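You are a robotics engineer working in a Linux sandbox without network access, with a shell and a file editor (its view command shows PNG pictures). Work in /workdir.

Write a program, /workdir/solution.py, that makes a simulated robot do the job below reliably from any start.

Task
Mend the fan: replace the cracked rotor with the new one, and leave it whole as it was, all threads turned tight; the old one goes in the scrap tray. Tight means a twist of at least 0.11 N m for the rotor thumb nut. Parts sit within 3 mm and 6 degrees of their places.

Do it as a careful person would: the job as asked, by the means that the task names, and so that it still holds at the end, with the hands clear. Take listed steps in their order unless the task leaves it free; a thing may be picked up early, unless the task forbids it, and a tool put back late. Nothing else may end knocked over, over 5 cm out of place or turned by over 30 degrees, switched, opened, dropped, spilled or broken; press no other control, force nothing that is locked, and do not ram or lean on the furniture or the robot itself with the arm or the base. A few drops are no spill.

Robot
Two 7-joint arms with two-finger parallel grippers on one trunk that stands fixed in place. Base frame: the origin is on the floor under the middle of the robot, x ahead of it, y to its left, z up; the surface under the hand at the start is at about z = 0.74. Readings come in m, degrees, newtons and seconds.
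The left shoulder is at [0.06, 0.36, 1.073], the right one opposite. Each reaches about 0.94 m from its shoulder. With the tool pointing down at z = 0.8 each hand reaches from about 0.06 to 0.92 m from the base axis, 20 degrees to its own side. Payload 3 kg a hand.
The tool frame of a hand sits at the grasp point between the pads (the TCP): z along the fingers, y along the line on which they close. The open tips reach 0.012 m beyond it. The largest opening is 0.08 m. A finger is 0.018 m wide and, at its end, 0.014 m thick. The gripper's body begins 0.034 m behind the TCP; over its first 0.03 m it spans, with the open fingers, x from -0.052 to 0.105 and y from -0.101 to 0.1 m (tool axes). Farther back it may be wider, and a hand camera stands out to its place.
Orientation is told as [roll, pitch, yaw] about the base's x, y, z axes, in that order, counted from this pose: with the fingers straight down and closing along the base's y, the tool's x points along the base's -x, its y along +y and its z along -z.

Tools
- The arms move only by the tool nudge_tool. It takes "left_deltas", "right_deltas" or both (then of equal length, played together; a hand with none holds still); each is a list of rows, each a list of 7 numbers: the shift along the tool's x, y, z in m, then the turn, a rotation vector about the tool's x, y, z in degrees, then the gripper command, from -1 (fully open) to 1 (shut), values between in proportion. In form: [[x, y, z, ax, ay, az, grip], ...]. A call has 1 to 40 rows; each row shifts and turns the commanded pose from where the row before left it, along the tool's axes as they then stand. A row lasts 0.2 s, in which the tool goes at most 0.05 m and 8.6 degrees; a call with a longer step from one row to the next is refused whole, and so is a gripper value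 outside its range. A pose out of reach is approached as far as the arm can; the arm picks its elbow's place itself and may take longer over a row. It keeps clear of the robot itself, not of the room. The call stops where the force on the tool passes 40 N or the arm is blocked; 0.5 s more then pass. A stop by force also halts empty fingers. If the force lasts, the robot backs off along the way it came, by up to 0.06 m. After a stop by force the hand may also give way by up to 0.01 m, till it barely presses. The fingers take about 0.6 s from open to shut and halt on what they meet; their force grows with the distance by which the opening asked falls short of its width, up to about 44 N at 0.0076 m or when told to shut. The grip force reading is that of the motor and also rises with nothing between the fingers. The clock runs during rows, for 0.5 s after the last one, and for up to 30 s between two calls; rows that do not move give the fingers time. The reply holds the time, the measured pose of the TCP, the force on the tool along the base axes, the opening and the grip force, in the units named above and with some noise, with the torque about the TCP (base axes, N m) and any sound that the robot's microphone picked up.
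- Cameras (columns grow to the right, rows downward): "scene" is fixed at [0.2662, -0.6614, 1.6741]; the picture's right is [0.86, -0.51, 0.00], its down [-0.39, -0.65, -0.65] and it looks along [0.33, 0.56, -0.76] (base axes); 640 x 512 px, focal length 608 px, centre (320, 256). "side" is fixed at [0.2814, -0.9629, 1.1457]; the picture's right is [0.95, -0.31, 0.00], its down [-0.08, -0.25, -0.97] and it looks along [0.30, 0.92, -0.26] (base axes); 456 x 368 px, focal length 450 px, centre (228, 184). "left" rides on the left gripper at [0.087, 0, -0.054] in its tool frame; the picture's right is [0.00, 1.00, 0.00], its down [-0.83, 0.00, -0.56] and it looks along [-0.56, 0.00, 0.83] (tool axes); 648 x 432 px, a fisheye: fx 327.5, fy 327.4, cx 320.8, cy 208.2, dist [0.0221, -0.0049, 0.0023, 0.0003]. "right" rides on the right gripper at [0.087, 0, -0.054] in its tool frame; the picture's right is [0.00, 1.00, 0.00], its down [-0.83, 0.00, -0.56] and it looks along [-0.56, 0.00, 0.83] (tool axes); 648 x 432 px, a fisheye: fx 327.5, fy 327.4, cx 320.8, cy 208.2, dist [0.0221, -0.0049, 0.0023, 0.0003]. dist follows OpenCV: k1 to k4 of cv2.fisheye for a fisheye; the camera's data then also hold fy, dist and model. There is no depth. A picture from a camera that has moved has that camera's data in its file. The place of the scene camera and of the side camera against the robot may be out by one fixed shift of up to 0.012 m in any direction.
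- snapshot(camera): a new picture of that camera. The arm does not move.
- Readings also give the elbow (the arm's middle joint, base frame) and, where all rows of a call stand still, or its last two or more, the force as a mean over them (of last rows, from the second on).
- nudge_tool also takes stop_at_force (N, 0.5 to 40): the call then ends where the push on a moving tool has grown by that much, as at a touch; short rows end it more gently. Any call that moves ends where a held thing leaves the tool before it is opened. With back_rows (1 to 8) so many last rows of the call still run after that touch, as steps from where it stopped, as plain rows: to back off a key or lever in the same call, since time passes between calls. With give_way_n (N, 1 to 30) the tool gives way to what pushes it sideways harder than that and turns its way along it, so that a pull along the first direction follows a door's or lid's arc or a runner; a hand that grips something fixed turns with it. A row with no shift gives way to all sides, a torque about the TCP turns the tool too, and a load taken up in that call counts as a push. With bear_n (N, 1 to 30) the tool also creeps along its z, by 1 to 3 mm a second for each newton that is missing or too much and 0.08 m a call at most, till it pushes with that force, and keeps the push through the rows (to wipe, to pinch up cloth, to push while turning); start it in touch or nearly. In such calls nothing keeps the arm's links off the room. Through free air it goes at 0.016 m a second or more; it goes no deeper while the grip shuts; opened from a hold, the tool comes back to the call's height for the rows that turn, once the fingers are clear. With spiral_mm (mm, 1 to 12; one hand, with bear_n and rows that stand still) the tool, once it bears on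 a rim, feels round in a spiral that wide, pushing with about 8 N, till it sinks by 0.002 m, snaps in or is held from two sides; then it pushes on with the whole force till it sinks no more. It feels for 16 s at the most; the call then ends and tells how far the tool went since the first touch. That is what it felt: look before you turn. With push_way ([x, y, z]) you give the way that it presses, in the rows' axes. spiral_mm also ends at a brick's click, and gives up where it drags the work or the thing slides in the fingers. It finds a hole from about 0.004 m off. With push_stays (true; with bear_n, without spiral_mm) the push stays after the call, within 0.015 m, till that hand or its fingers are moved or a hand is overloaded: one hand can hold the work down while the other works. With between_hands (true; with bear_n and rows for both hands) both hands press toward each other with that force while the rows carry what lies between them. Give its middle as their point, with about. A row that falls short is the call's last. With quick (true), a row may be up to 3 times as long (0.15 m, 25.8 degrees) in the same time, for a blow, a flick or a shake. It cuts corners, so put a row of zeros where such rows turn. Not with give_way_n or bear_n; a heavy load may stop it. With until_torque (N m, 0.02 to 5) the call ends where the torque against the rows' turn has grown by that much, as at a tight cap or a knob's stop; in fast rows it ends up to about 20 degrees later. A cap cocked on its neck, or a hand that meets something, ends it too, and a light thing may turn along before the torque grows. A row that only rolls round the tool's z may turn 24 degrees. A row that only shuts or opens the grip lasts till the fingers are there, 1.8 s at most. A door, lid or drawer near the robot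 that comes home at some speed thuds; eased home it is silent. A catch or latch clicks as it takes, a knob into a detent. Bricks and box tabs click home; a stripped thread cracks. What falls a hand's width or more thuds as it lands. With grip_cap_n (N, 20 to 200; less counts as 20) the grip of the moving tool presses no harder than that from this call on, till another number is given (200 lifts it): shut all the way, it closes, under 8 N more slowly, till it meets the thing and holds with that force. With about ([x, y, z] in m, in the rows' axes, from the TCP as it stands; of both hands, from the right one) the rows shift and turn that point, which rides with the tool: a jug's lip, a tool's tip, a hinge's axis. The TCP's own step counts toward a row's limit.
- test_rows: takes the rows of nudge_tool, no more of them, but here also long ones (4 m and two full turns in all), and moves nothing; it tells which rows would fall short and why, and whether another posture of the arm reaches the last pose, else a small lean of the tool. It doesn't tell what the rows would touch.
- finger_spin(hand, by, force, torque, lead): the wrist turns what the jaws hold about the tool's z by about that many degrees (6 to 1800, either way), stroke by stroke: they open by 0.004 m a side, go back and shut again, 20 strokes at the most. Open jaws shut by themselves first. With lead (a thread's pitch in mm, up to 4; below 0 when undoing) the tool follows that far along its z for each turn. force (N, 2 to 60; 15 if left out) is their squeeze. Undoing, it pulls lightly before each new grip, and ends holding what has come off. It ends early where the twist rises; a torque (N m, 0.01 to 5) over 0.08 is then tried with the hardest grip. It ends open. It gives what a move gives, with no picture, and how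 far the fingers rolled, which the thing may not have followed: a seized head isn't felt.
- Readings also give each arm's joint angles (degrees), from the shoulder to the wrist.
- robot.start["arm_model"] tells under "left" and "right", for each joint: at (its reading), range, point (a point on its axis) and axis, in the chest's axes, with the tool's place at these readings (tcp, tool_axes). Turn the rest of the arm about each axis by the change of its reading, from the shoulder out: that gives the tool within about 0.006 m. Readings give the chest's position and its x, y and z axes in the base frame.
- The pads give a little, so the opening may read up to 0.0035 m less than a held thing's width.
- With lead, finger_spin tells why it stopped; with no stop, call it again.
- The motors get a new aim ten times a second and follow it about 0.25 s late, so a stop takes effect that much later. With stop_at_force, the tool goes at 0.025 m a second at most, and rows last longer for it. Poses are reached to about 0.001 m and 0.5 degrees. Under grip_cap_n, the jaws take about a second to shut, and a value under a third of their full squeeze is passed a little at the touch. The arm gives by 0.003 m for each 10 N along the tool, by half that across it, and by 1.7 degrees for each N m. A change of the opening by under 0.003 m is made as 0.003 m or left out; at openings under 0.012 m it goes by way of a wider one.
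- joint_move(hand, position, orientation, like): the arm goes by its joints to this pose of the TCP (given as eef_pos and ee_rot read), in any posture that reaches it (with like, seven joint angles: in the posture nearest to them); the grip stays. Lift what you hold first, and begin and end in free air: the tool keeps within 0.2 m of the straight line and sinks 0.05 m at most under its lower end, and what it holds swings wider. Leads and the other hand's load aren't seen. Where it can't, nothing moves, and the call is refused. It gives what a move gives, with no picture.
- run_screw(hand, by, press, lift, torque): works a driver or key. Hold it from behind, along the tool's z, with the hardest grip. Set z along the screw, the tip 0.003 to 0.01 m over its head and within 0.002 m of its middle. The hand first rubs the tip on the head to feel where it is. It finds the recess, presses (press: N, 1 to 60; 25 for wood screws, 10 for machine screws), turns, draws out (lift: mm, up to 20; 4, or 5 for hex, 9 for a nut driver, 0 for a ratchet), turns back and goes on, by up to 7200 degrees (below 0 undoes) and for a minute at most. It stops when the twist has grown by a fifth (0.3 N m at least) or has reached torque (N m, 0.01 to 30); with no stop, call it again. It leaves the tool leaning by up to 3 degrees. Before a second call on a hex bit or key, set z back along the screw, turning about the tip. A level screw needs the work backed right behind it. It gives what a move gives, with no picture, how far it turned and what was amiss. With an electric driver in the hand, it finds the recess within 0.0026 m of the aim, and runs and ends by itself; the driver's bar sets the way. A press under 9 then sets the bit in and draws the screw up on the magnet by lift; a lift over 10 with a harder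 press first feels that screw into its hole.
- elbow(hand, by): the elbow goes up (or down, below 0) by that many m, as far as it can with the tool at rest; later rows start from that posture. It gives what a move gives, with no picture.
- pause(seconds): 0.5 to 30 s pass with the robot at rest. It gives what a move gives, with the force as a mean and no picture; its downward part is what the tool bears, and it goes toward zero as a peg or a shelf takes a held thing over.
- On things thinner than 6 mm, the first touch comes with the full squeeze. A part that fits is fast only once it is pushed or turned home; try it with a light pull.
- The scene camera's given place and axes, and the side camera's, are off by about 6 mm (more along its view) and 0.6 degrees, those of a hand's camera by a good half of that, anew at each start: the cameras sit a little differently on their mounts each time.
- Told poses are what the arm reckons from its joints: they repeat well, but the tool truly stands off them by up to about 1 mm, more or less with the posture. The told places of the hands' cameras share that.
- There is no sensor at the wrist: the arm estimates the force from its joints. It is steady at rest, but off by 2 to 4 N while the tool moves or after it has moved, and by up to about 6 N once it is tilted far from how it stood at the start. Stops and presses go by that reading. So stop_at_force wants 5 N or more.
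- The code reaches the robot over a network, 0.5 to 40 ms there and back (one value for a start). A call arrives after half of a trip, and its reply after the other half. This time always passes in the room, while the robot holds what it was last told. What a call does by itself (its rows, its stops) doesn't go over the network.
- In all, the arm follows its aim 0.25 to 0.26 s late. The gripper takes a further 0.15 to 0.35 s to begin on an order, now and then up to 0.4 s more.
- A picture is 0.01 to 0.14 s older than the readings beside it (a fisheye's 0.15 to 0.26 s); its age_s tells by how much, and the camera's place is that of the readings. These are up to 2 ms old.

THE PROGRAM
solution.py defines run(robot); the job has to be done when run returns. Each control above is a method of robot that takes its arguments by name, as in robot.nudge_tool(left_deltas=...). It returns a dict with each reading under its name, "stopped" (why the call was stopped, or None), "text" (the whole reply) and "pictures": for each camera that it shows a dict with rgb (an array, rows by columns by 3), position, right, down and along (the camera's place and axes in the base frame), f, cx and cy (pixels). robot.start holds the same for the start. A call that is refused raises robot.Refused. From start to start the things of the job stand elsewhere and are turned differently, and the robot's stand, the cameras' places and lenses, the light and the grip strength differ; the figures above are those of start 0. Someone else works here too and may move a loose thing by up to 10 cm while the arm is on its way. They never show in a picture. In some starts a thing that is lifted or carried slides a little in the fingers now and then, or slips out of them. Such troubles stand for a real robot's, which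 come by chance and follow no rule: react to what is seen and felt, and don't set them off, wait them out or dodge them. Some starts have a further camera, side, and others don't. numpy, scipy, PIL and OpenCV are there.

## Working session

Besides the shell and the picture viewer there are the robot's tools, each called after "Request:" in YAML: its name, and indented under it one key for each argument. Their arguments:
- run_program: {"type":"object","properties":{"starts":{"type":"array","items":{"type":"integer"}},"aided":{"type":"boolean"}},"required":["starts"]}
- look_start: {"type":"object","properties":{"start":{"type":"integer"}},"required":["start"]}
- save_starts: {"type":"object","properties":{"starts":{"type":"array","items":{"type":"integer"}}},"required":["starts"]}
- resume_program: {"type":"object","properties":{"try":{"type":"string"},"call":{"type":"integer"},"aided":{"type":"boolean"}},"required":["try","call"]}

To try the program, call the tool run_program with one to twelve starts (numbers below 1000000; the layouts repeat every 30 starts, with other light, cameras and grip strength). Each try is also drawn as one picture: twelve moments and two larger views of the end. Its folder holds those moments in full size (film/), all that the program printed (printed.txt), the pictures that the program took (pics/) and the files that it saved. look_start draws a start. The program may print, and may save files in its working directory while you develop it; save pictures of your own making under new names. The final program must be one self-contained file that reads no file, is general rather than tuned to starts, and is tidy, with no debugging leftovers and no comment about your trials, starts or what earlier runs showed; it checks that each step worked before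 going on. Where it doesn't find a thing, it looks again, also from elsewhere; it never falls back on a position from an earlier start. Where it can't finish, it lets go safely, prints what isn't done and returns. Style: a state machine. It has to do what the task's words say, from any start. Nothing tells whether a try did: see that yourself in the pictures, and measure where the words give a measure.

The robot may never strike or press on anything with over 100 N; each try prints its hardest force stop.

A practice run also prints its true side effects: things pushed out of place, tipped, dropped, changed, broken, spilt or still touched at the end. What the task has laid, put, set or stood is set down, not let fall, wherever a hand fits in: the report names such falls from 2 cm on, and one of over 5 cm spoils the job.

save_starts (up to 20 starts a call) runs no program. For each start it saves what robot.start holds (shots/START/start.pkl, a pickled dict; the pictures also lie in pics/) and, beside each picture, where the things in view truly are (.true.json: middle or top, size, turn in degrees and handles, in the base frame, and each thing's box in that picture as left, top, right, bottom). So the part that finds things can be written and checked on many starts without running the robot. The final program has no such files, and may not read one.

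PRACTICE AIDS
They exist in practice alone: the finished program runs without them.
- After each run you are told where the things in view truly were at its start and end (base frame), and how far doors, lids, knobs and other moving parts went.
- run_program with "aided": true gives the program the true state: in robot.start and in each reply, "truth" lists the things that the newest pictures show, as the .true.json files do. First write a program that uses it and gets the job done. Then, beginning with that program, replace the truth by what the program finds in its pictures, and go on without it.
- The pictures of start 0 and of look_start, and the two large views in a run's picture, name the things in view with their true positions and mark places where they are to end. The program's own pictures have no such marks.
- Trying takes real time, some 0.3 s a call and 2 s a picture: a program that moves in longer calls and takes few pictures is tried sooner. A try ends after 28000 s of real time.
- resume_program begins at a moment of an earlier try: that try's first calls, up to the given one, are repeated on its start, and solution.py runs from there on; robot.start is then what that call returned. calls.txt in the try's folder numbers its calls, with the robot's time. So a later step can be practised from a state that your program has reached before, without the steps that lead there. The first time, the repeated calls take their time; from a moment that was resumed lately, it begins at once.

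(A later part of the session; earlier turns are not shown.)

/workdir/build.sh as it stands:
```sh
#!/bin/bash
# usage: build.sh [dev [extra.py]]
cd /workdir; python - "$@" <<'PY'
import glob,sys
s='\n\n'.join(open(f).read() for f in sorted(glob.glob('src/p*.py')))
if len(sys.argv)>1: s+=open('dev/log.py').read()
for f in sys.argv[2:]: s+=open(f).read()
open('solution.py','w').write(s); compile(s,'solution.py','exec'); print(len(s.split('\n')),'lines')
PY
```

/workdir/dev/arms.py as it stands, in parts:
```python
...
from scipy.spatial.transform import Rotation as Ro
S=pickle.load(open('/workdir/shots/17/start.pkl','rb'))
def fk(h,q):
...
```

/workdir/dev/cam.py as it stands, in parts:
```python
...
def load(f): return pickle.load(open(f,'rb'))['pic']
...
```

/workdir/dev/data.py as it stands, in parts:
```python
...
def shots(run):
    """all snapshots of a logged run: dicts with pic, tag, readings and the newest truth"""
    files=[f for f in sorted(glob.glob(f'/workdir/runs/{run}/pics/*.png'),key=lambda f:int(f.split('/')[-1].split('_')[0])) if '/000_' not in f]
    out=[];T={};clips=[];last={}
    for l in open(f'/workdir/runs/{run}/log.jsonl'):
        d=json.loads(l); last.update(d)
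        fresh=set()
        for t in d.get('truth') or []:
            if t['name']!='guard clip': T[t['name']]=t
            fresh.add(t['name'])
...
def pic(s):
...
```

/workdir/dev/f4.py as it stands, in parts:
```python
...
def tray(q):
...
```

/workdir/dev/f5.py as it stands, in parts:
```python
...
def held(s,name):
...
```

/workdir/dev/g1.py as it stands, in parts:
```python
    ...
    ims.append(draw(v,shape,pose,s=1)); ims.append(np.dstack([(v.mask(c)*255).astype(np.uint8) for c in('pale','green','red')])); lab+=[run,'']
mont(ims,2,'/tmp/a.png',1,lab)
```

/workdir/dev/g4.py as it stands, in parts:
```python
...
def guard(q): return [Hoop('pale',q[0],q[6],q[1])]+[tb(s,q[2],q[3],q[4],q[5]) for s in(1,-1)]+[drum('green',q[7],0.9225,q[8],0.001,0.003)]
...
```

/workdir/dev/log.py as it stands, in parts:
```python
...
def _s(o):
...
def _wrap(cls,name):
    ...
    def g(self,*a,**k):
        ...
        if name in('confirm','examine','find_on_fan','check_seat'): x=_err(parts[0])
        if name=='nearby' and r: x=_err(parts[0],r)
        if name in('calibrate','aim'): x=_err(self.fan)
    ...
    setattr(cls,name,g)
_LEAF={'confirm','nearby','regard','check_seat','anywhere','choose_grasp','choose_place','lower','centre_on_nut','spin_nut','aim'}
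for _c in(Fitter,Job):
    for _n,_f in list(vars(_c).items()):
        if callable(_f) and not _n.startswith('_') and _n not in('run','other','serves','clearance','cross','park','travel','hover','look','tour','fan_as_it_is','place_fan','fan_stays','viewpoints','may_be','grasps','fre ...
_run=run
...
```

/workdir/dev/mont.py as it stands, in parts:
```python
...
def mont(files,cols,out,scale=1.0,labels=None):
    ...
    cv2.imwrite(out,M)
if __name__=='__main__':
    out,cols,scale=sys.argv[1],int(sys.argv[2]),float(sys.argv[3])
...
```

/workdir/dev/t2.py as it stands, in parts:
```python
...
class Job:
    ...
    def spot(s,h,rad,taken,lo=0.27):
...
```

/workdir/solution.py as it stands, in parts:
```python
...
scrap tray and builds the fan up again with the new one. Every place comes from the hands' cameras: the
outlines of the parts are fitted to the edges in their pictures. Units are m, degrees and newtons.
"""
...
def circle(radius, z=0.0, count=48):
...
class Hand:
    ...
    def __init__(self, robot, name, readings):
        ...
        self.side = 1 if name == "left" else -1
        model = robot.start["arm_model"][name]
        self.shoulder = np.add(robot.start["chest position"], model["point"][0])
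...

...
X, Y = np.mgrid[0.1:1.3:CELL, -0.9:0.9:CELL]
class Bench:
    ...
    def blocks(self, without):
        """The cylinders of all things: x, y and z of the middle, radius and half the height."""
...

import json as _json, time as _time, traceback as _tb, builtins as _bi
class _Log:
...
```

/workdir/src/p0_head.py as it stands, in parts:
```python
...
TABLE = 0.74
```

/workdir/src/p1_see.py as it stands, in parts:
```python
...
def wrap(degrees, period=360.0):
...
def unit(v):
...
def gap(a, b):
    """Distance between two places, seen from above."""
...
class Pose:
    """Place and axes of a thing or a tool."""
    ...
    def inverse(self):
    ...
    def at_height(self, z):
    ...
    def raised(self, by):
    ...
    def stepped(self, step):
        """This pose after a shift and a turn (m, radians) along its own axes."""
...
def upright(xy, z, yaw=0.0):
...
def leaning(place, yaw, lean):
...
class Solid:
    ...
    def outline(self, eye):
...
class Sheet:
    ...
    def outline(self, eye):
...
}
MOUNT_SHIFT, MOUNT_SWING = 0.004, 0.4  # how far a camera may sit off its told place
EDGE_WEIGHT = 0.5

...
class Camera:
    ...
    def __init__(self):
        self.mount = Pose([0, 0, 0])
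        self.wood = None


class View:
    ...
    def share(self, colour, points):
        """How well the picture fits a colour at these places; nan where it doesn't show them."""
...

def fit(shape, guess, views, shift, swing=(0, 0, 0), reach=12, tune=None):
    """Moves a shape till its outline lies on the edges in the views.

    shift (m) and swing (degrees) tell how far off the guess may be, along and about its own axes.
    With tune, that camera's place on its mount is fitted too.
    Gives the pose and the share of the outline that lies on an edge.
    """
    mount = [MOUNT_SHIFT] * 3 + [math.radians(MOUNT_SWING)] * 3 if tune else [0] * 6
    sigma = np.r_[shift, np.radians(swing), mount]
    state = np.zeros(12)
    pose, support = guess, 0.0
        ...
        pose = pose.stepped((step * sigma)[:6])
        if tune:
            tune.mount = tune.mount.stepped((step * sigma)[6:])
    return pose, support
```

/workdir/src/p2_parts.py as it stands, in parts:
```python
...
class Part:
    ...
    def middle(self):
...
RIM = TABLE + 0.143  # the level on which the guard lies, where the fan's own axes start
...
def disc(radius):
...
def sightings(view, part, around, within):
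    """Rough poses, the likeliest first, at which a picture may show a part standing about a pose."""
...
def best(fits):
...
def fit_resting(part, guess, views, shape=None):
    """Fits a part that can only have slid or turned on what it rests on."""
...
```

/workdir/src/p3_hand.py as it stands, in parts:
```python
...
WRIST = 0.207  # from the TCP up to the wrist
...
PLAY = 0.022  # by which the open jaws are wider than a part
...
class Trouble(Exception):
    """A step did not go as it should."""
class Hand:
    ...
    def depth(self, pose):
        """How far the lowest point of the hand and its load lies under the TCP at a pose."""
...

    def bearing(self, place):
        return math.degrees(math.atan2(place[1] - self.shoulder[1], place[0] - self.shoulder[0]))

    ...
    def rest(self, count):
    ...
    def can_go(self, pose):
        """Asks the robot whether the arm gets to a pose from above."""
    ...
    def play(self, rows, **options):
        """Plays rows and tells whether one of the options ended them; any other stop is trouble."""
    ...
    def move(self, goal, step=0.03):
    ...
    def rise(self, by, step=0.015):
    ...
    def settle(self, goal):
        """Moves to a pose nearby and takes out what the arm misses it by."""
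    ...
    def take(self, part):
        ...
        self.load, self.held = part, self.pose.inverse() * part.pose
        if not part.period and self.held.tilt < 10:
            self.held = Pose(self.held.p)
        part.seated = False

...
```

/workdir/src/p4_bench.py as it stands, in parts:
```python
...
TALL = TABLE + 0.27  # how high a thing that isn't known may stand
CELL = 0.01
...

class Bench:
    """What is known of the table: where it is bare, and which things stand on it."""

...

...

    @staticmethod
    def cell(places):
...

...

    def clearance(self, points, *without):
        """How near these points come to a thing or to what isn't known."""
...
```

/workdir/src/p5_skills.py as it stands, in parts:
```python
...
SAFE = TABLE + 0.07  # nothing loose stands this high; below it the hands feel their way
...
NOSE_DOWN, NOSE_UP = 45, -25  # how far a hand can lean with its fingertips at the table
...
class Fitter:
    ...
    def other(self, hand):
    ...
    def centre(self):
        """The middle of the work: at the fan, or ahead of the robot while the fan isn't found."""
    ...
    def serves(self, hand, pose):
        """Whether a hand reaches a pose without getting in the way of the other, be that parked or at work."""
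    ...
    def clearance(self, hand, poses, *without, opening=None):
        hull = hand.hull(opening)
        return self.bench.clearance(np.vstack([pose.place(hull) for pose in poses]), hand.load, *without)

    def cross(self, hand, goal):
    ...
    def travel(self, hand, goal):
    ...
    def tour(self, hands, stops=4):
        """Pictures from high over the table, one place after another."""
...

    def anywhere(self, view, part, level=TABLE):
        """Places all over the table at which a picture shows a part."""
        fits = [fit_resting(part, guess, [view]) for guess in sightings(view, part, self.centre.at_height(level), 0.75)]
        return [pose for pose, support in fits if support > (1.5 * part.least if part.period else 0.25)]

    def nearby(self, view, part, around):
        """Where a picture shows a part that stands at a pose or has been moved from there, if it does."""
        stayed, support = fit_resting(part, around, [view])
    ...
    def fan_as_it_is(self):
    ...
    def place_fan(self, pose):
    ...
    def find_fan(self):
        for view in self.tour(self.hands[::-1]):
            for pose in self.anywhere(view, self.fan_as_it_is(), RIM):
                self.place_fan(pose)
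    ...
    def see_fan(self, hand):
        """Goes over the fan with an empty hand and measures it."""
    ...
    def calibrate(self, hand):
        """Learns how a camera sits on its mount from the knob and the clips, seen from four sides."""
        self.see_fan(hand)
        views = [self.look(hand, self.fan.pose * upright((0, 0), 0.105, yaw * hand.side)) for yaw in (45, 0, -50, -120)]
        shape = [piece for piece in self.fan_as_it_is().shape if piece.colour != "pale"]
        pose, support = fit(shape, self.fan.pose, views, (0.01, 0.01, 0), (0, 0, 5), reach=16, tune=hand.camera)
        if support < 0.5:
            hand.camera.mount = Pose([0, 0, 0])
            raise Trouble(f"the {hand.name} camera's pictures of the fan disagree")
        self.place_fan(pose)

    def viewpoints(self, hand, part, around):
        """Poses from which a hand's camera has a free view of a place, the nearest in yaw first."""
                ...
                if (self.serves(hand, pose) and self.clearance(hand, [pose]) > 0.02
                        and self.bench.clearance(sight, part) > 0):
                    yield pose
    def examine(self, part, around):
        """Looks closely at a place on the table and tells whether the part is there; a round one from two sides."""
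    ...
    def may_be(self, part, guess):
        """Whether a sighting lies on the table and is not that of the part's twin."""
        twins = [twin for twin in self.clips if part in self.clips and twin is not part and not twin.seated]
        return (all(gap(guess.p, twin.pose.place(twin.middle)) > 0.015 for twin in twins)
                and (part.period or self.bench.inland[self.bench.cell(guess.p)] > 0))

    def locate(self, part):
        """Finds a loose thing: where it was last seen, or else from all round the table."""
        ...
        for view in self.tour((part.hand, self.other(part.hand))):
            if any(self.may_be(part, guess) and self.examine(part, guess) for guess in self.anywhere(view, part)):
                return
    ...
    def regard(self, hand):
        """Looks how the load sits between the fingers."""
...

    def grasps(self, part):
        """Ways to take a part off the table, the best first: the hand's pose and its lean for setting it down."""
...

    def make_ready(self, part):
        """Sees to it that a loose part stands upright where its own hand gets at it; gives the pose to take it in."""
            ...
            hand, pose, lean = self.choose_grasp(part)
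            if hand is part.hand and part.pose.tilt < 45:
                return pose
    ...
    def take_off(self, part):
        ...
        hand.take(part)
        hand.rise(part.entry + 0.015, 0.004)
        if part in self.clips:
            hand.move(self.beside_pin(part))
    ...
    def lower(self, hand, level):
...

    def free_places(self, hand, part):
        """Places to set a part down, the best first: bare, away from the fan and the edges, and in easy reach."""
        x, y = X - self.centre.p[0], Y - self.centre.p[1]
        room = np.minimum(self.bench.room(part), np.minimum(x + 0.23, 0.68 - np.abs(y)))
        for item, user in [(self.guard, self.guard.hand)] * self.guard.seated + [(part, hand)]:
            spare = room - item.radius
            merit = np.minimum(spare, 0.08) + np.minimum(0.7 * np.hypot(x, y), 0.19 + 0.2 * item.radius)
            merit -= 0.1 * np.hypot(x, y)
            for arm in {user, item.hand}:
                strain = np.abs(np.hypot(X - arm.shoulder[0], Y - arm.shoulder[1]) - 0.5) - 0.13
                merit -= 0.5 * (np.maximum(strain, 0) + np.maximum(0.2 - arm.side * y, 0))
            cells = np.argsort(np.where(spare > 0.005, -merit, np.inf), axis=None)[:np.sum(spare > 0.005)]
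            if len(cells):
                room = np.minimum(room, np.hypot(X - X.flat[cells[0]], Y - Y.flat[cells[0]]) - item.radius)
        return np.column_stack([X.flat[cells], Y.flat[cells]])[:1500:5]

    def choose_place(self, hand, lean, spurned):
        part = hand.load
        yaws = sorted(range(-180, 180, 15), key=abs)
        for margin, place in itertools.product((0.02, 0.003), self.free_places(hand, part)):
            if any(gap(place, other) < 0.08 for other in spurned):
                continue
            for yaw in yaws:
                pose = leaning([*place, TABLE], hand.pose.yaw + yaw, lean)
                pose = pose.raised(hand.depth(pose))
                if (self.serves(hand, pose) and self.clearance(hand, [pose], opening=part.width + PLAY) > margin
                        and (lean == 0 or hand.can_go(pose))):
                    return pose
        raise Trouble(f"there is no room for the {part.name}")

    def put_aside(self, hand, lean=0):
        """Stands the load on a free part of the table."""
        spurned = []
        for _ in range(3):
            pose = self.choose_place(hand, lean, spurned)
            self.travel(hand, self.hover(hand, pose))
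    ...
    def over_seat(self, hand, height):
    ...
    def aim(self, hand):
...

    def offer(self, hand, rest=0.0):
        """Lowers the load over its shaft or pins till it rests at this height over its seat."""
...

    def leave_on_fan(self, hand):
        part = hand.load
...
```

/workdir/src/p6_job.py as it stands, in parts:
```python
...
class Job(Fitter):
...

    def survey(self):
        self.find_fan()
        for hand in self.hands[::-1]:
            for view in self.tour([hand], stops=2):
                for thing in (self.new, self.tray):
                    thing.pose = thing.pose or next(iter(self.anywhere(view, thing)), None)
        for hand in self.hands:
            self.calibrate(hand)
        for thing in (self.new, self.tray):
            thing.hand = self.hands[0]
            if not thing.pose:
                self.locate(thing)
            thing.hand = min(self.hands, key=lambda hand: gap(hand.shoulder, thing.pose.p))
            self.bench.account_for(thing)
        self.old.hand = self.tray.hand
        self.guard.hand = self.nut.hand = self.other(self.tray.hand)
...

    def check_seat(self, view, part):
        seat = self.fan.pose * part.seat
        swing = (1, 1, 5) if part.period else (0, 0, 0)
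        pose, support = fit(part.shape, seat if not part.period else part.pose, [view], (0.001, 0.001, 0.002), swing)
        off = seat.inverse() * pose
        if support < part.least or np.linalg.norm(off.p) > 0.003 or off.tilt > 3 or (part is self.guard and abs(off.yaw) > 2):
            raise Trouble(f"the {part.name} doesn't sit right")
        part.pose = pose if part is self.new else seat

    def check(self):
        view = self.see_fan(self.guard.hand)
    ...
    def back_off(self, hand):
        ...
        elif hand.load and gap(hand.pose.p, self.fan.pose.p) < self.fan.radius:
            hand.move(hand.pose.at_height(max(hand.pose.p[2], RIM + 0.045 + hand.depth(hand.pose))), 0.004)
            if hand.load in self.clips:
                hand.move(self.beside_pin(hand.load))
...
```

```bash
cd /workdir && awk '/^# make_ready right clip/,/^#recover TROUBLE/' runs/023_start5/log.txt | cut -c1-250 | head -40 | grep -v '^>   t'; python dev/sum.py runs/023_start{8,12,17}; grep -h choose_place runs/023_start{3,8,12,17}/log.txt | cut -c1-70
```

```text
# make_ready right clip [call 100 t 128.5]
#  locate right clip [call 100 t 128.5]
#   examine right clip (0.5011 -0.4094 0.7400 y59.8 t0.0) [call 100 t 128.5]
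> 101 nudge left_=(17, [0.3422, 0.2524, -0.1212, -10.7846, 13.6142, -88.96], -0.6) 
> 102 nudge right=(4, [0.047, -0.0154, 0.1009, -0.1997, -0.0524, -29.9999], -0.25) 
> 103 nudge right=(2, [0.0, 0.0, 0.0, 0.0, 0.0, 0.0], -0.25) 
> 104 snaps camer=right pic23
> 105 nudge left_=(1, [0.002, -0.0001, -0.0025, -0.3997, -0.2007, -0.1993], -0.6) 
> 106 nudge right=(4, [-0.0002, 0.0003, -0.1, 0.0, 0.0, 0.0], -0.25) 
> 107 nudge right=(8, [-0.0035, 0.0468, -0.0791, 0.2519, -0.0045, 59.8], -0.25) 
> 108 nudge right=(2, [0.0, 0.0, 0.0, 0.0, 0.0, 0.0], -0.25) 
> 109 snaps camer=right pic24
#   examine -> True (0.4463 -0.4003 0.7481 y119.2 t90.0) err -0.8 -1.0 10.1 truetilt 90 sup 0.97 pic24
#  choose_grasp right clip -> [right (0.4527 -0.4117 0.7553 y119.2 t0.0) 0]   pic24
#  grasp right right clip (0.4527 -0.4117 0.7553 y119.2 t0.0) [call 109 t 140.7]
#   straddle right right clip (0.4527 -0.4117 0.7553 y119.2 t0.0) [call 109 t 140.7]
> 110 nudge right=(12, [-0.0177, 0.0106, 0.0448, -0.2776, -0.0559, -89.2503], 0.03) 
> 111 nudge right=(7, [0.0004, -0.0005, 0.1804, 0.3, -0.0009, 0.3497], 0.03) 
> 112 nudge right=(2, [0.0, 0.0, 0.0, 0.0, 0.0, 0.0], 0.03) 
> 113 snaps camer=right pic25
#    confirm right clip -> True (0.4465 -0.4012 0.7481 y117.8 t90.0) err -0.8 -2.0 10.1 truetilt 90 sup 0.85 pic25
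> 114 nudge right=(17, [0.0001, 0.0012, 0.0671, -0.0981, 0.2009, 1.08], 0.03) stop_=6 
> 115 nudge right=(2, [0.0, 0.0, 0.0, 0.0, 0.0, 0.0], 0.03) 
> 116 snaps camer=right pic26
#    confirm right clip -> True (0.4478 -0.4008 0.7481 y115.2 t90.0) err 0.1 -1.8 10.1 truetilt 90 sup 0.50 pic26
> 117 nudge right=(1, [0.0006, -0.0009, 0.0, -0.2047, -0.1953, 2.6996], 0.03) 
> 118 nudge right=(1, [-0.0005, -0.0006, 0.0001, 0.0005, 0.3, 0.1993], 0.03) 
== runs/023_start8 ['The fan is mended.', 'calls 498 pics 107 t 973.3 cpu 25']

== runs/023_start12 ['The fan is mended.', 'calls 505 pics 107 t 1002.8 cpu 25']

== runs/023_start17 ['The fan is mended.', 'calls 499 pics 105 t 956.9 cpu 24']

#   choose_place -> (0.6600 -0.1800 0.7557 y-0.1 t0.0)   pic22
#   choose_place -> (0.7000 0.2600 0.7556 y-89.3 t0.0)   pic30
#   choose_place -> (0.6800 0.5400 0.7982 y-0.5 t0.0)   pic35
#   choose_place -> (0.4300 0.4600 0.7560 y60.6 t0.0)   pic42
#   choose_place -> (0.3300 -0.1300 0.7557 y89.9 t0.0)   pic22
#   choose_place -> (0.6300 0.5000 0.7550 y-89.7 t0.0)   pic30
#   choose_place -> (0.7400 0.3000 0.7999 y-0.3 t0.0)   pic35
#   choose_place -> (0.4000 0.5500 0.7560 y60.0 t0.0)   pic42
#   choose_place -> (0.5800 -0.4600 0.7555 y15.2 t0.0)   pic22
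#   choose_place -> (0.3800 0.2400 0.7569 y-90.0 t0.0)   pic30
#   choose_place -> (0.6700 0.5100 0.7991 y-1.4 t0.0)   pic35
#   choose_place -> (0.4300 0.4200 0.7560 y59.9 t0.0)   pic42
#   choose_place -> (0.5500 -0.4600 0.7557 y15.1 t0.0)   pic22
#   choose_place -> (0.6500 0.2000 0.7561 y-88.8 t0.0)   pic30
#   choose_place -> (0.6900 0.4900 0.7985 y-1.4 t0.0)   pic35
#   choose_place -> (0.4200 0.4600 0.7560 y1.0 t0.0)   pic41
```

```bash
cd /workdir && awk '/^> 118 /,/^#recover TROUBLE/' runs/023_start5/log.txt | cut -c1-200 | grep -v '^>' | head -60 
```

```text
#   straddle -> True  sup 0.85 pic26
#   confirm right clip -> True (0.4485 -0.4005 0.7481 y108.9 t90.0) err 0.8 -1.9 11.1 truetilt 89 sup 0.43 pic27
#  grasp -> True  sup 0.85 pic27
#  put_aside right 0 [call 122 t 155.7]
#   choose_place -> (0.4800 -0.4000 0.7565 y55.4 t0.0)   pic27
#   regard ->  held [12.3 -1.  -8.2] y-6.5 t89.7 (0.4884 -0.3903 0.8182 y48.6 t89.6) err -1.2 -0.8 10.2 truetilt 89 sup 0.27 pic28
#   set_down right 0.7400 [call 127 t 163.3]
! 128 stopped in row 19 (right hand): the force on the tool changed by as much as was asked; the commanded pose now lies on the row's line, as far along as the tool got
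#    lower -> -0.0015   pic28
#    withdraw right [call 128 t 167.9]
#   set_down -> True   pic28
#  locate right clip [call 131 t 171.0]
#   examine right clip (0.4887 -0.3905 0.7471 y48.6 t89.6) [call 131 t 171.0]
#   examine -> True (0.4884 -0.3902 0.7480 y54.7 t90.0) err -1.4 -1.3 10.0 truetilt 90 sup 0.91 pic30
#  choose_grasp right clip -> [right (0.4809 -0.4008 0.7552 y54.7 t0.0) 0]   pic30
#  grasp right right clip (0.4809 -0.4008 0.7552 y54.7 t0.0) [call 140 t 181.2]
#   straddle right right clip (0.4809 -0.4008 0.7552 y54.7 t0.0) [call 140 t 181.2]
#    confirm right clip -> True (0.4878 -0.3905 0.7480 y56.6 t90.0) err -1.7 -1.9 10.0 truetilt 90 sup 0.77 pic31
#    confirm right clip -> True (0.4872 -0.3902 0.7480 y60.1 t90.0) err -1.8 -1.8 10.0 truetilt 90 sup 0.40 pic32
#   straddle -> True  sup 0.77 pic32
#   confirm right clip -> True (0.4876 -0.3896 0.7480 y59.1 t90.0) err -0.5 -2.2 10.0 truetilt 90 sup 0.42 pic33
#  grasp -> True  sup 0.77 pic33
#  put_aside right 0 [call 153 t 195.1]
#   choose_place -> (0.4800 -0.4000 0.7551 y60.3 t0.0)   pic33
#   regard ->  held [13.1 -0.3 -6.3] y-1.2 t90.0 (0.4876 -0.3898 0.8188 y59.1 t90.0) err -0.5 -1.4 9.8 truetilt 90 sup 0.40 pic34
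#   set_down right 0.7400 [call 156 t 197.5]
! 157 stopped in row 19 (right hand): the force on the tool changed by as much as was asked; the commanded pose now lies on the row's line, as far along as the tool got
#    lower -> -0.0010   pic34
#    withdraw right [call 157 t 202.0]
#   set_down -> True   pic34
#  locate right clip [call 160 t 205.2]
#   examine right clip (0.4871 -0.3898 0.7478 y59.1 t90.0) [call 160 t 205.2]
#   examine -> True (0.4863 -0.3894 0.7483 y62.3 t90.0) err -1.4 -1.2 10.3 truetilt 90 sup 0.91 pic36
#  choose_grasp right clip -> [right (0.4802 -0.4009 0.7555 y62.3 t0.0) 0]   pic36
#  grasp right right clip (0.4802 -0.4009 0.7555 y62.3 t0.0) [call 168 t 212.5]
#   straddle right right clip (0.4802 -0.4009 0.7555 y62.3 t0.0) [call 168 t 212.5]
#    confirm right clip -> True (0.4869 -0.3899 0.7483 y61.4 t90.0) err -0.9 -1.7 10.3 truetilt 90 sup 0.77 pic37
#    confirm right clip -> True (0.4864 -0.3904 0.7483 y62.4 t90.0) err -1.3 -2.2 10.3 truetilt 90 sup 0.38 pic38
#   straddle -> True  sup 0.77 pic38
#   confirm right clip -> True (0.4857 -0.3894 0.7483 y65.5 t90.0) err -1.5 -1.5 10.3 truetilt 90 sup 0.42 pic39
#  grasp -> True  sup 0.77 pic39
#  put_aside right 0 [call 179 t 224.8]
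#   choose_place -> (0.4800 -0.4000 0.7562 y62.1 t0.0)   pic39
#   regard ->  held [13.2  1.1 -7.8] y3.4 t90.0 (0.4855 -0.3898 0.8187 y65.5 t89.9) err -1.6 -1.9 10.7 truetilt 90 sup 0.42 pic40
#   set_down right 0.7400 [call 182 t 227.1]
! 183 stopped in row 19 (right hand): the force on the tool changed by as much as was asked; the commanded pose now lies on the row's line, as far along as the tool got
#    lower -> -0.0011   pic40
#    withdraw right [call 183 t 231.6]
#   set_down -> True   pic40
#  locate right clip [call 186 t 234.8]
#   examine right clip (0.4857 -0.3891 0.7476 y65.5 t89.9) [call 186 t 234.8]
#   examine -> True (0.4859 -0.3891 0.7484 y64.3 t90.0) err -1.5 -1.1 10.4 truetilt 90 sup 0.97 pic42
#  choose_grasp right clip -> [right (0.4802 -0.4008 0.7556 y64.3 t0.0) 0]   pic42
#  grasp right right clip (0.4802 -0.4008 0.7556 y64.3 t0.0) [call 194 t 242.8]
#   straddle right right clip (0.4802 -0.4008 0.7556 y64.3 t0.0) [call 194 t 242.8]
#    confirm right clip -> True (0.4855 -0.3899 0.7484 y64.1 t90.0) err -1.9 -1.9 10.4 truetilt 90 sup 0.73 pic43
#    confirm right clip -> True (0.4853 -0.3901 0.7484 y65.9 t90.0) err -1.8 -2.2 10.4 truetilt 90 sup 0.40 pic44
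#   straddle -> True  sup 0.73 pic44
#   confirm right clip -> True (0.4848 -0.3901 0.7484 y70.4 t90.0) err -1.6 -2.5 10.4 truetilt 90 sup 0.45 pic45
#  grasp -> True  sup 0.73 pic45
```

```bash
cd /workdir && cat > dev/replay.py <<'E'
"""replay(run, upto, src=None): runs the run's own program (or the current source) against its log; gives namespace, job"""
import json,glob,re,os,pickle,numpy as np,cv2
from data import pic
class Stop(Exception): pass
class Fake:
    class Refused(Exception): pass
    def __init__(s,run,upto):
        d=f'/workdir/runs/{run}'; s.L=[json.loads(l) for l in open(d+'/log.jsonl')]; s.n=0; s.upto=upto; s.text={}; s.T={}; s.clips=[]; s.npic=0
        for l in open(d+'/log.txt'):
            if l.startswith('! '): n,t=l[2:].split(' ',1); s.text[int(n)]=s.text.get(int(n),'')+t
        s.files=[f for f in sorted(glob.glob(d+'/pics/*.png'),key=lambda f:int(f.split('/')[-1].split('_')[0])) if '/000_' not in f]
        s.start=dict(s.L[0]); s.start['arm_model']=pickle.load(open('/workdir/shots/17/start.pkl','rb'))['arm_model']; s.by={r['n']:r for r in s.L}
    def __getattr__(s,name):
        def call(**k):
            if s.n>=s.upto: raise Stop
            s.n+=1; r=dict(s.by[s.n]); assert r['call']==name,(s.n,r['call'],name)
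            r['text']=s.text.get(s.n,'')
            for t in r.get('truth') or []: s.T[t['name']]=t
            s.clips=[t for t in r.get('truth') or [] if t['name']=='guard clip'] or s.clips
            if name=='snapshot': r['pictures']={k['camera']:pic(s.files[s.npic])}; s.npic+=1
            return r
        return call
def source(run=None):
    s=open(f'/workdir/runs/{run}/solution.py').read().split('import json as _json')[0] if run else '\n\n'.join(open(f).read() for f in sorted(glob.glob('/workdir/src/p*.py')))
    ns={'__name__':'__main__'}; exec(s,ns); return ns
def replay(run,upto,hook=None):
    ns=source(run); robot=Fake(run,upto); job=ns['Job'](robot); job.views=[]
    look=ns['Hand'].look
    def spy(h):
        v=look(h); v.n=robot.n; v.pic=robot.npic; v.hand=h.pose; v.name=h.name; v.T=dict(robot.T); v.clips=robot.clips
        if hook: hook(ns,job,h,v)
        job.views=(job.views+[v])[-6:]; return v
    ns['Hand'].look=spy
    try: job.run()
    except Stop: pass
    return ns,job,robot
def plan(ns,job,s=4,extra=None):
    b=job.bench; im=np.dstack([b.known*120+(b.inland>0)*60,(b.airy>0)*180,b.known*120+(b.inland>0)*60]).astype(np.uint8)
    im=cv2.resize(im,None,fx=s,fy=s,interpolation=cv2.INTER_NEAREST); X,Y=ns['X'],ns['Y']
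    px=lambda x,y:(int((y-Y[0,0])*100*s+s/2),int((x-X[0,0])*100*s+s/2))
    for x,y,z,r,h in b.blocks([]).T: cv2.circle(im,px(x,y),max(1,int(r*100*s)),(0,0,255),1)
    for x,y in extra if extra is not None else []: cv2.circle(im,px(x,y),2,(255,0,0),-1)
    return im[::-1,::-1].copy()
E
cd dev && cat > g2.py <<'E'
from replay import *
from mont import mont
ims=[];lab=[]
for run,n in (('023_start5',90),('023_start5',109),('023_start3',90),('023_start12',90)):
    ns,job,r=replay(run,n); ims.append(plan(ns,job,3)); lab.append(f'{run} {n}')
mont(ims,2,'/tmp/a.png',1,lab)
E
python g2.py
```

```text
Trouble trying to pull the clips off: the right hand has lost its hold.
```

View /tmp/a.png

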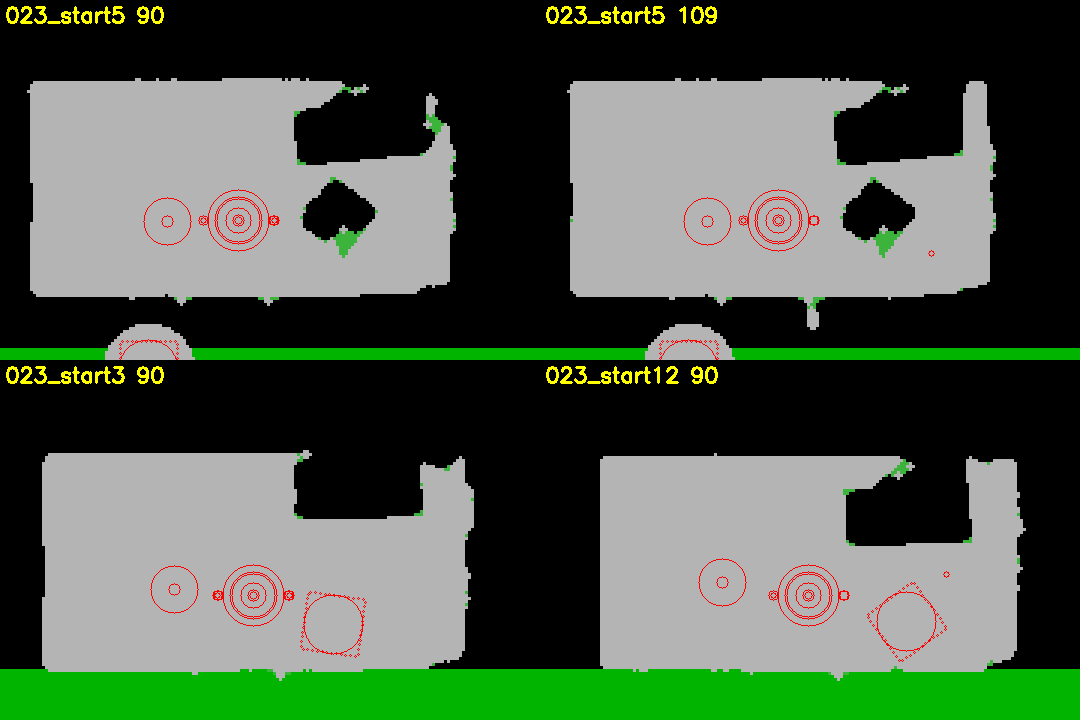

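```bash
cd /workdir && cat > dev/ed.py <<'E'
import glob
def rep(a,b,n=1):
    hits=[f for f in glob.glob('/workdir/src/p*.py')+['/workdir/dev/log.py'] if a in open(f).read()]
    assert len(hits)==1,(hits,a); s=open(hits[0]).read(); assert s.count(a)==n,(s.count(a),a); open(hits[0],'w').write(s.replace(a,b))
def cut(first,until,b):
    """replaces from `first` up to (not including) `until`; until=None: to the end of the file"""
    hits=[f for f in glob.glob('/workdir/src/p*.py') if first in open(f).read()]
    assert len(hits)==1,(hits,first); s=open(hits[0]).read(); assert s.count(first)==1,first; i=s.index(first); j=len(s) if until is None else s.index(until,i+1)
    open(hits[0],'w').write(s[:i]+b+s[j:])
E
cd dev && python - <<'E'
from ed import *
# 1 camera doubt
rep('''MOUNT_SHIFT, MOUNT_SWING = 0.004, 0.4  # how far a camera may sit off its told place
''','')
rep('''        self.mount = Pose([0, 0, 0])
        self.wood = None
''','''        self.mount = Pose([0, 0, 0])
        self.doubt = np.r_[[0.004] * 3, np.radians([0.4] * 3)]  # how far off that it may sit, along and about its axes
        self.wood = None
''')
rep('''def fit(shape, guess, views, shift, swing=(0, 0, 0), reach=12, tune=None):
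    """Moves a shape till its outline lies on the edges in the views.

    shift (m) and swing (degrees) tell how far off the guess may be, along and about its own axes.
    With tune, that camera's place on its mount is fitted too.
    Gives the pose and the share of the outline that lies on an edge.
    """
    mount = [MOUNT_SHIFT] * 3 + [math.radians(MOUNT_SWING)] * 3 if tune else [0] * 6
    sigma = np.r_[shift, np.radians(swing), mount]
''','''def fit(shape, guess, views, shift, swing=(0, 0, 0), reach=12, learn=False):
    """Moves a shape till its outline lies on the edges in some views of one camera.

    shift (m) and swing (degrees) tell how far off the guess may be, along and about its own axes.
    The camera's place on its mount is fitted too as far as it is in doubt, and kept if learn is set.
    Gives the pose and the share of the outline that lies on an edge.
    """
    camera = views[0].camera
    mount = camera.mount
    sigma = np.r_[shift, np.radians(swing), camera.doubt]
''')
rep('''        if tune:
            tune.mount = tune.mount.stepped((step * sigma)[6:])
''','''        camera.mount = camera.mount.stepped((step * sigma)[6:])
    if not learn:
        camera.mount = mount
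''')
rep("reach=16, tune=hand.camera)","reach=16, learn=True)")
rep('''pictures of the fan disagree")
        self.place_fan(pose)
''','''pictures of the fan disagree")
        hand.camera.doubt *= 0
        self.place_fan(pose)
''')
# 2 bench
cut('class Bench:','    @staticmethod','''def distance(cells):
    """How far each of these cells lies from the nearest that isn't one of them."""
    return CELL * cv2.distanceTransform(cells.astype(np.uint8), cv2.DIST_L2, 5)


class Bench:
    """What is known of the table: how far it reaches, where it is bare, and which things stand on it."""

    def __init__(self, things):
        self.things = things
        self.seen = np.zeros(X.shape, np.uint8)
        self.inland = np.zeros(X.shape)  # each cell's distance from the table's edge
        self.clear = np.zeros(X.shape)  # its distance from what isn't known; below 0 inside that

    def learn(self, view):
        bare = np.nan_to_num(view.share("wood", np.dstack([X, Y, np.full_like(X, TABLE)]))) > 0.5
        self.note(cv2.morphologyEx(bare.astype(np.uint8), cv2.MORPH_OPEN, disc(1)))

    def account_for(self, thing):
        """Counts the patch that a thing hides as seen."""
        self.note(np.hypot(X - thing.pose.p[0], Y - thing.pose.p[1]) < thing.radius + 0.02)

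    def note(self, patch):
        self.seen |= patch
        known = cv2.morphologyEx(self.seen, cv2.MORPH_CLOSE, disc(3))
        rims, _ = cv2.findContours(cv2.morphologyEx(known, cv2.MORPH_OPEN, disc(3)), cv2.RETR_EXTERNAL,
                                   cv2.CHAIN_APPROX_SIMPLE)
        if rims:
            top = cv2.fillConvexPoly(0 * known, cv2.convexHull(max(rims, key=cv2.contourArea)), 1)
            known |= X < X[top > 0].min() + 0.04
            self.inland, self.clear = distance(top), distance(known) - distance(1 - known)

''')
cut('    def clearance(self, points, *without):',None,'''    def bears(self, place):
        return self.inland[self.cell(place)] > 0

    def clearance(self, points, without, girth=0.0):
        """How near balls round these points come to a thing, or to what isn't known and may as well be air."""
        x, y, z, radius, half = self.blocks(without)
        beside = np.hypot(points[:, :1] - x, points[:, 1:2] - y) - radius
        over = np.abs(points[:, 2:] - z) - half
        unknown = np.maximum(self.clear[self.cell(points)] - CELL, points[:, 2] - TALL).min() - girth
        return min(np.maximum(beside, over).min(initial=1) - girth, max(unknown, unknown / 8))

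    def room(self, without):
        """How much bare table there is round each cell."""
        x, y, _, radius, _ = self.blocks(without)
        beside = np.hypot(X[..., None] - x, Y[..., None] - y) - radius
        return np.min([self.inland, self.clear, beside.min(-1)], 0)
''')
# 8 forearm
rep('''    def bearing(self, place):''','''    def forearm(self, pose):
        """Points along the middle of the wrist and of the lower forearm, with the hand at a pose."""
        wrist = pose.place([0, 0, WRIST])
        back = unit((self.shoulder - wrist) * [1, 1, 0])
        return wrist + np.outer([0, 0.05, 0.1, 0.16, 0.22], back) + np.outer([0, 0, 0, 0.04, 0.09], [0, 0, 1])

    def bearing(self, place):''')
rep('''        hull = hand.hull(opening)
        return self.bench.clearance(np.vstack([pose.place(hull) for pose in poses]), hand.load, *without)
''','''        """How near an arm and its load come to anything at these poses."""
        hull, without = hand.hull(opening), (hand.load, *without)
        return min(self.bench.clearance(np.vstack([pose.place(hull) for pose in poses]), without),
                   self.bench.clearance(np.vstack([hand.forearm(pose) for pose in poses]), without, girth=0.055))
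''')
rep("self.bench.clearance(sight, part) > 0","self.bench.clearance(sight, [part]) > -0.003")
# 7 snapping
rep('''        if not part.period and self.held.tilt < 10:
            self.held = Pose(self.held.p)
''','''        across, _, along = self.held.R[:, 2]
        if not part.period and math.hypot(across, along) > 0.9:
            lean = 0 if self.held.tilt < 10 else math.degrees(math.atan2(across, along))
            self.held = leaning(self.held.place(part.middle), 0, lean) * Pose(-part.middle)
''')
# 3 anywhere
cut('    def anywhere(self','    def nearby(self','''    def anywhere(self, view, part, level=TABLE):
        """Places all over the table at which a picture shows a part, each with its share of the outline."""
        guesses = [guess for guess in sightings(view, part, self.centre.at_height(level), 0.75) if self.may_be(part, guess)]
        fits = [fit_resting(part, guess, [view]) for guess in guesses]
        return [(pose, support) for pose, support in fits if support > (1.5 * part.least if part.period else 0.25)]

''')
rep("for pose in self.anywhere(view, self.fan_as_it_is(), RIM):","for pose, _ in self.anywhere(view, self.fan_as_it_is(), RIM):")
rep('''        return (all(gap(guess.p, twin.pose.place(twin.middle)) > 0.015 for twin in twins)
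                and (part.period or self.bench.inland[self.bench.cell(guess.p)] > 0))
''','''        return self.bench.bears(guess.p) and all(gap(guess.p, twin.pose.place(twin.middle)) > 0.015 for twin in twins)
''')
rep("if any(self.may_be(part, guess) and self.examine(part, guess) for guess in self.anywhere(view, part)):","if any(self.examine(part, guess) for guess, _ in self.anywhere(view, part)):")
cut('    def survey(self):','        self.old.hand = self.tray.hand','''    def survey(self):
        self.find_fan()
        views = list(self.tour(self.hands[::-1], stops=2))
        for hand in self.hands:
            self.calibrate(hand)
        for thing in (self.new, self.tray):
            thing.pose, _ = best(found for view in views for found in self.anywhere(view, thing))
            thing.hand = self.hands[0]
            if not thing.pose:
                self.locate(thing)
            thing.hand = min(self.hands, key=lambda hand: gap(hand.shoulder, thing.pose.p))
            self.bench.account_for(thing)
''')
# 6 grasps
cut('    def grasps(self, part):','    def make_ready(self','''    def turning_grasps(self, part, pose):
        """Ways to take a fallen round part so as to turn it toward upright: the hand's pose, and its lean at the end."""
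        axis, lying = pose.R[:, 2], pose.tilt < 135
        place = pose.place(part.middle) + lying * 0.003 * axis
        place[2] += max(0.0157 - (part.width / 2 if lying else part.middle[2]), 0.003)
        headings = [math.degrees(math.atan2(axis[1], axis[0]))] if lying else range(0, 360, 30)
        return [(leaning(place, yaw + back, lean), end) for yaw in headings
                for back, lean, end in ((0, NOSE_DOWN, NOSE_UP), (180, NOSE_UP, NOSE_DOWN))]

    def grasps(self, part):
        """Ways to take a part off the table, the best first; the later ones only get it out of a tight spot."""
        if part.pose.tilt < 45:
            yaws = sorted({wrap(yaw) for yaw in range(0, 360, part.turns)}, key=abs)
            ways = [(part.pose * upright((0, 0), part.grasp, yaw), 0) for yaw in yaws]
            return ways if part.period else ways + [(pose * leaning([0, 0, 0], 0, NOSE_UP), NOSE_UP) for pose, _ in ways]
        ways = self.turning_grasps(part, part.pose)
        place = [*part.pose.place(part.middle)[:2], ways[0][0].p[2]]
        return ways + [(leaning(place, ways[0][0].yaw + yaw, lean) * Pose([aside, 0, 0]), lean)
                       for aside in (0, 0.005, -0.005) for lean in (0, NOSE_UP) for yaw in (0, 180, 90, 270)]

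    def gets_at(self, hand, part, pose, margin):
        """Whether a hand can come down on a part, or go up from it, in this pose."""
        way = [pose.raised(height) for height in np.arange(0, 0.1, 0.02)]
        return (self.serves(hand, pose) and self.clearance(hand, way, part, opening=part.width + PLAY) > margin
                and (pose.tilt < 10 or hand.can_go(pose)))

    def choose_grasp(self, part):
        for margin, hand in itertools.product((0.015, 0.006, 0, -0.005), (part.hand, self.other(part.hand))):
            for pose, lean in self.grasps(part):
                if self.gets_at(hand, part, pose, margin):
                    return hand, pose, lean
        raise Trouble(f"there is no way to get at the {part.name}")

''')
rep("if hand is part.hand and part.pose.tilt < 45:","if hand is part.hand and part.pose.tilt < 45 and lean == 0:")
cut('    def free_places(self','    def put_aside(self','''    def free_places(self, hand, part):
        """Places to set a part down, the best first: bare, away from the fan and the edges, and in easy reach."""
        x, y = X - self.centre.p[0], Y - self.centre.p[1]
        inland = np.min([self.bench.inland, x + 0.23, 0.68 - np.abs(y)], 0)
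        room = np.minimum(self.bench.room([part]), inland)
        for item, user in [(self.guard, self.guard.hand)] * self.guard.seated + [(part, hand)]:
            spare = room - item.radius
            merit = np.minimum(spare, 0.1) + 0.4 * np.minimum(inland - item.radius, 0.2)
            merit += np.minimum(0.7 * np.hypot(x, y), 0.19 + 0.2 * item.radius) - 0.1 * np.hypot(x, y)
            for arm in {user, item.hand}:
                strain = np.abs(np.hypot(X - arm.shoulder[0], Y - arm.shoulder[1]) - 0.5) - 0.13
                merit -= np.maximum(strain, 0) + 0.5 * np.maximum(0.2 - arm.side * y, 0)
            cells = np.argsort(np.where(spare > 0.005, -merit, np.inf), axis=None)[:np.sum(spare > 0.005)]
            if len(cells):
                room = np.minimum(room, np.hypot(X - X.flat[cells[0]], Y - Y.flat[cells[0]]) - item.radius)
        return np.column_stack([X.flat[cells], Y.flat[cells]])[:2000:7]

    def choose_place(self, hand, lean, spurned):
        """A pose in which to set the load down: where its own hand gets at it, or where it can be stood up next."""
        part = hand.load
        yaws = sorted(range(-180, 180, 15), key=abs)
        for margin, place, yaw in itertools.product((0.02, 0.003), self.free_places(hand, part), yaws):
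            pose = leaning([*place, TABLE], hand.pose.yaw + yaw, lean)
            pose = pose.raised(hand.depth(pose))
            if any(gap(place, other) < 0.08 for other in spurned) or not self.gets_at(hand, part, pose, margin):
                continue
            left = pose * hand.held
            if left.tilt < 45:
                if hand is part.hand or self.serves(part.hand, upright(place, SAFE)):
                    return pose
            elif any(self.gets_at(hand, part, grasp, margin + 0.015) for grasp, _ in self.turning_grasps(part, left)):
                return pose
        raise Trouble(f"there is no room for the {part.name}")

''')
# 4 offer
cut('    def offer(self','    def leave_on_fan(self','''    def sits(self, part, pose, rest=0.0):
        """Whether a part at this pose is on its seat, or at this height straight over it."""
        off = (self.fan.pose * part.seat).raised(rest).inverse() * pose
        twist = wrap(off.yaw, 180) if part is self.guard else 0
        return math.hypot(*off.p[:2]) < 0.003 and abs(off.p[2]) < 0.004 and off.tilt < 2.5 and abs(twist) < 2

    def offer(self, hand, rest=0.0):
        """Lowers the load over its shaft or pins till it rests at this height over its seat."""
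        part = hand.load
        for attempt in range(7):
            self.travel(hand, self.over_seat(hand, part.entry + 0.025))
            if not self.aim(hand):
                continue
            hand.settle(self.over_seat(hand, part.entry + 0.006))
            level = (self.fan.pose * part.seat).p[2] + rest
            if self.lower(hand, level) > 0.004 and attempt % 2 and part is not self.guard:
                hand.play(hand.rest(8), bear_n=8, spiral_mm=4)
                self.lower(hand, level)
            self.regard(hand)
            if self.sits(part, hand.pose * hand.held, rest):
                return
            self.lift_clear(hand)
        raise Trouble(f"the {part.name} won't go on")

    def lift_clear(self, hand):
        """Draws the load straight up off its shaft or pins."""
        height = self.over_seat(hand, hand.load.entry + 0.015).p[2]
        hand.move(hand.pose.at_height(max(height, hand.pose.p[2] + 0.01)), 0.004)

''')
rep("        hand.rise(part.entry + 0.015, 0.004)\n","        self.lift_clear(hand)\n")
rep("            hand.move(hand.pose.at_height(max(hand.pose.p[2], RIM + 0.045 + hand.depth(hand.pose))), 0.004)\n","            self.lift_clear(hand)\n")
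# 5 astray parts
rep('''        else:
            self.see_fan(hand)
        reach =''','''        elif self.sits(part, part.pose):
            self.see_fan(hand)
        reach =''')
cut('    def check_seat(self','    def check(self):','''    def check_seat(self, view, part):
        seat = self.fan.pose * part.seat
        guess, swing = (part.pose, (1, 1, 5)) if part.period else (seat, (0, 0, 0))
        pose, support = fit(part.shape, guess, [view], (0.001, 0.001, 0.002), swing)
        if support < part.least or not self.sits(part, pose):
            raise Trouble(f"the {part.name} doesn't sit right")
        part.pose = pose if part is self.new else seat

''')
rep("'ways_to_free_hands',","'ways_to_free_hands','turning_grasps','gets_at','lift_clear',")
rep("'spin_nut','aim'}","'spin_nut','aim','sits'}")
rep("        if name=='nearby' and r:","        if name=='sits': x=_s((self.fan.pose*a[0].seat).inverse()*a[1])\n        if name=='nearby' and r:")
E
cd .. && ./build.sh dev && sed -i 's/b.known\*120+(b.inland>0)\*60,(b.airy>0)\*180,b.known\*120+(b.inland>0)\*60/b.seen*120+(b.inland>0)*80,(b.clear>0)*180,b.seen*180/' dev/replay.py
```

```text
1563 lines
```

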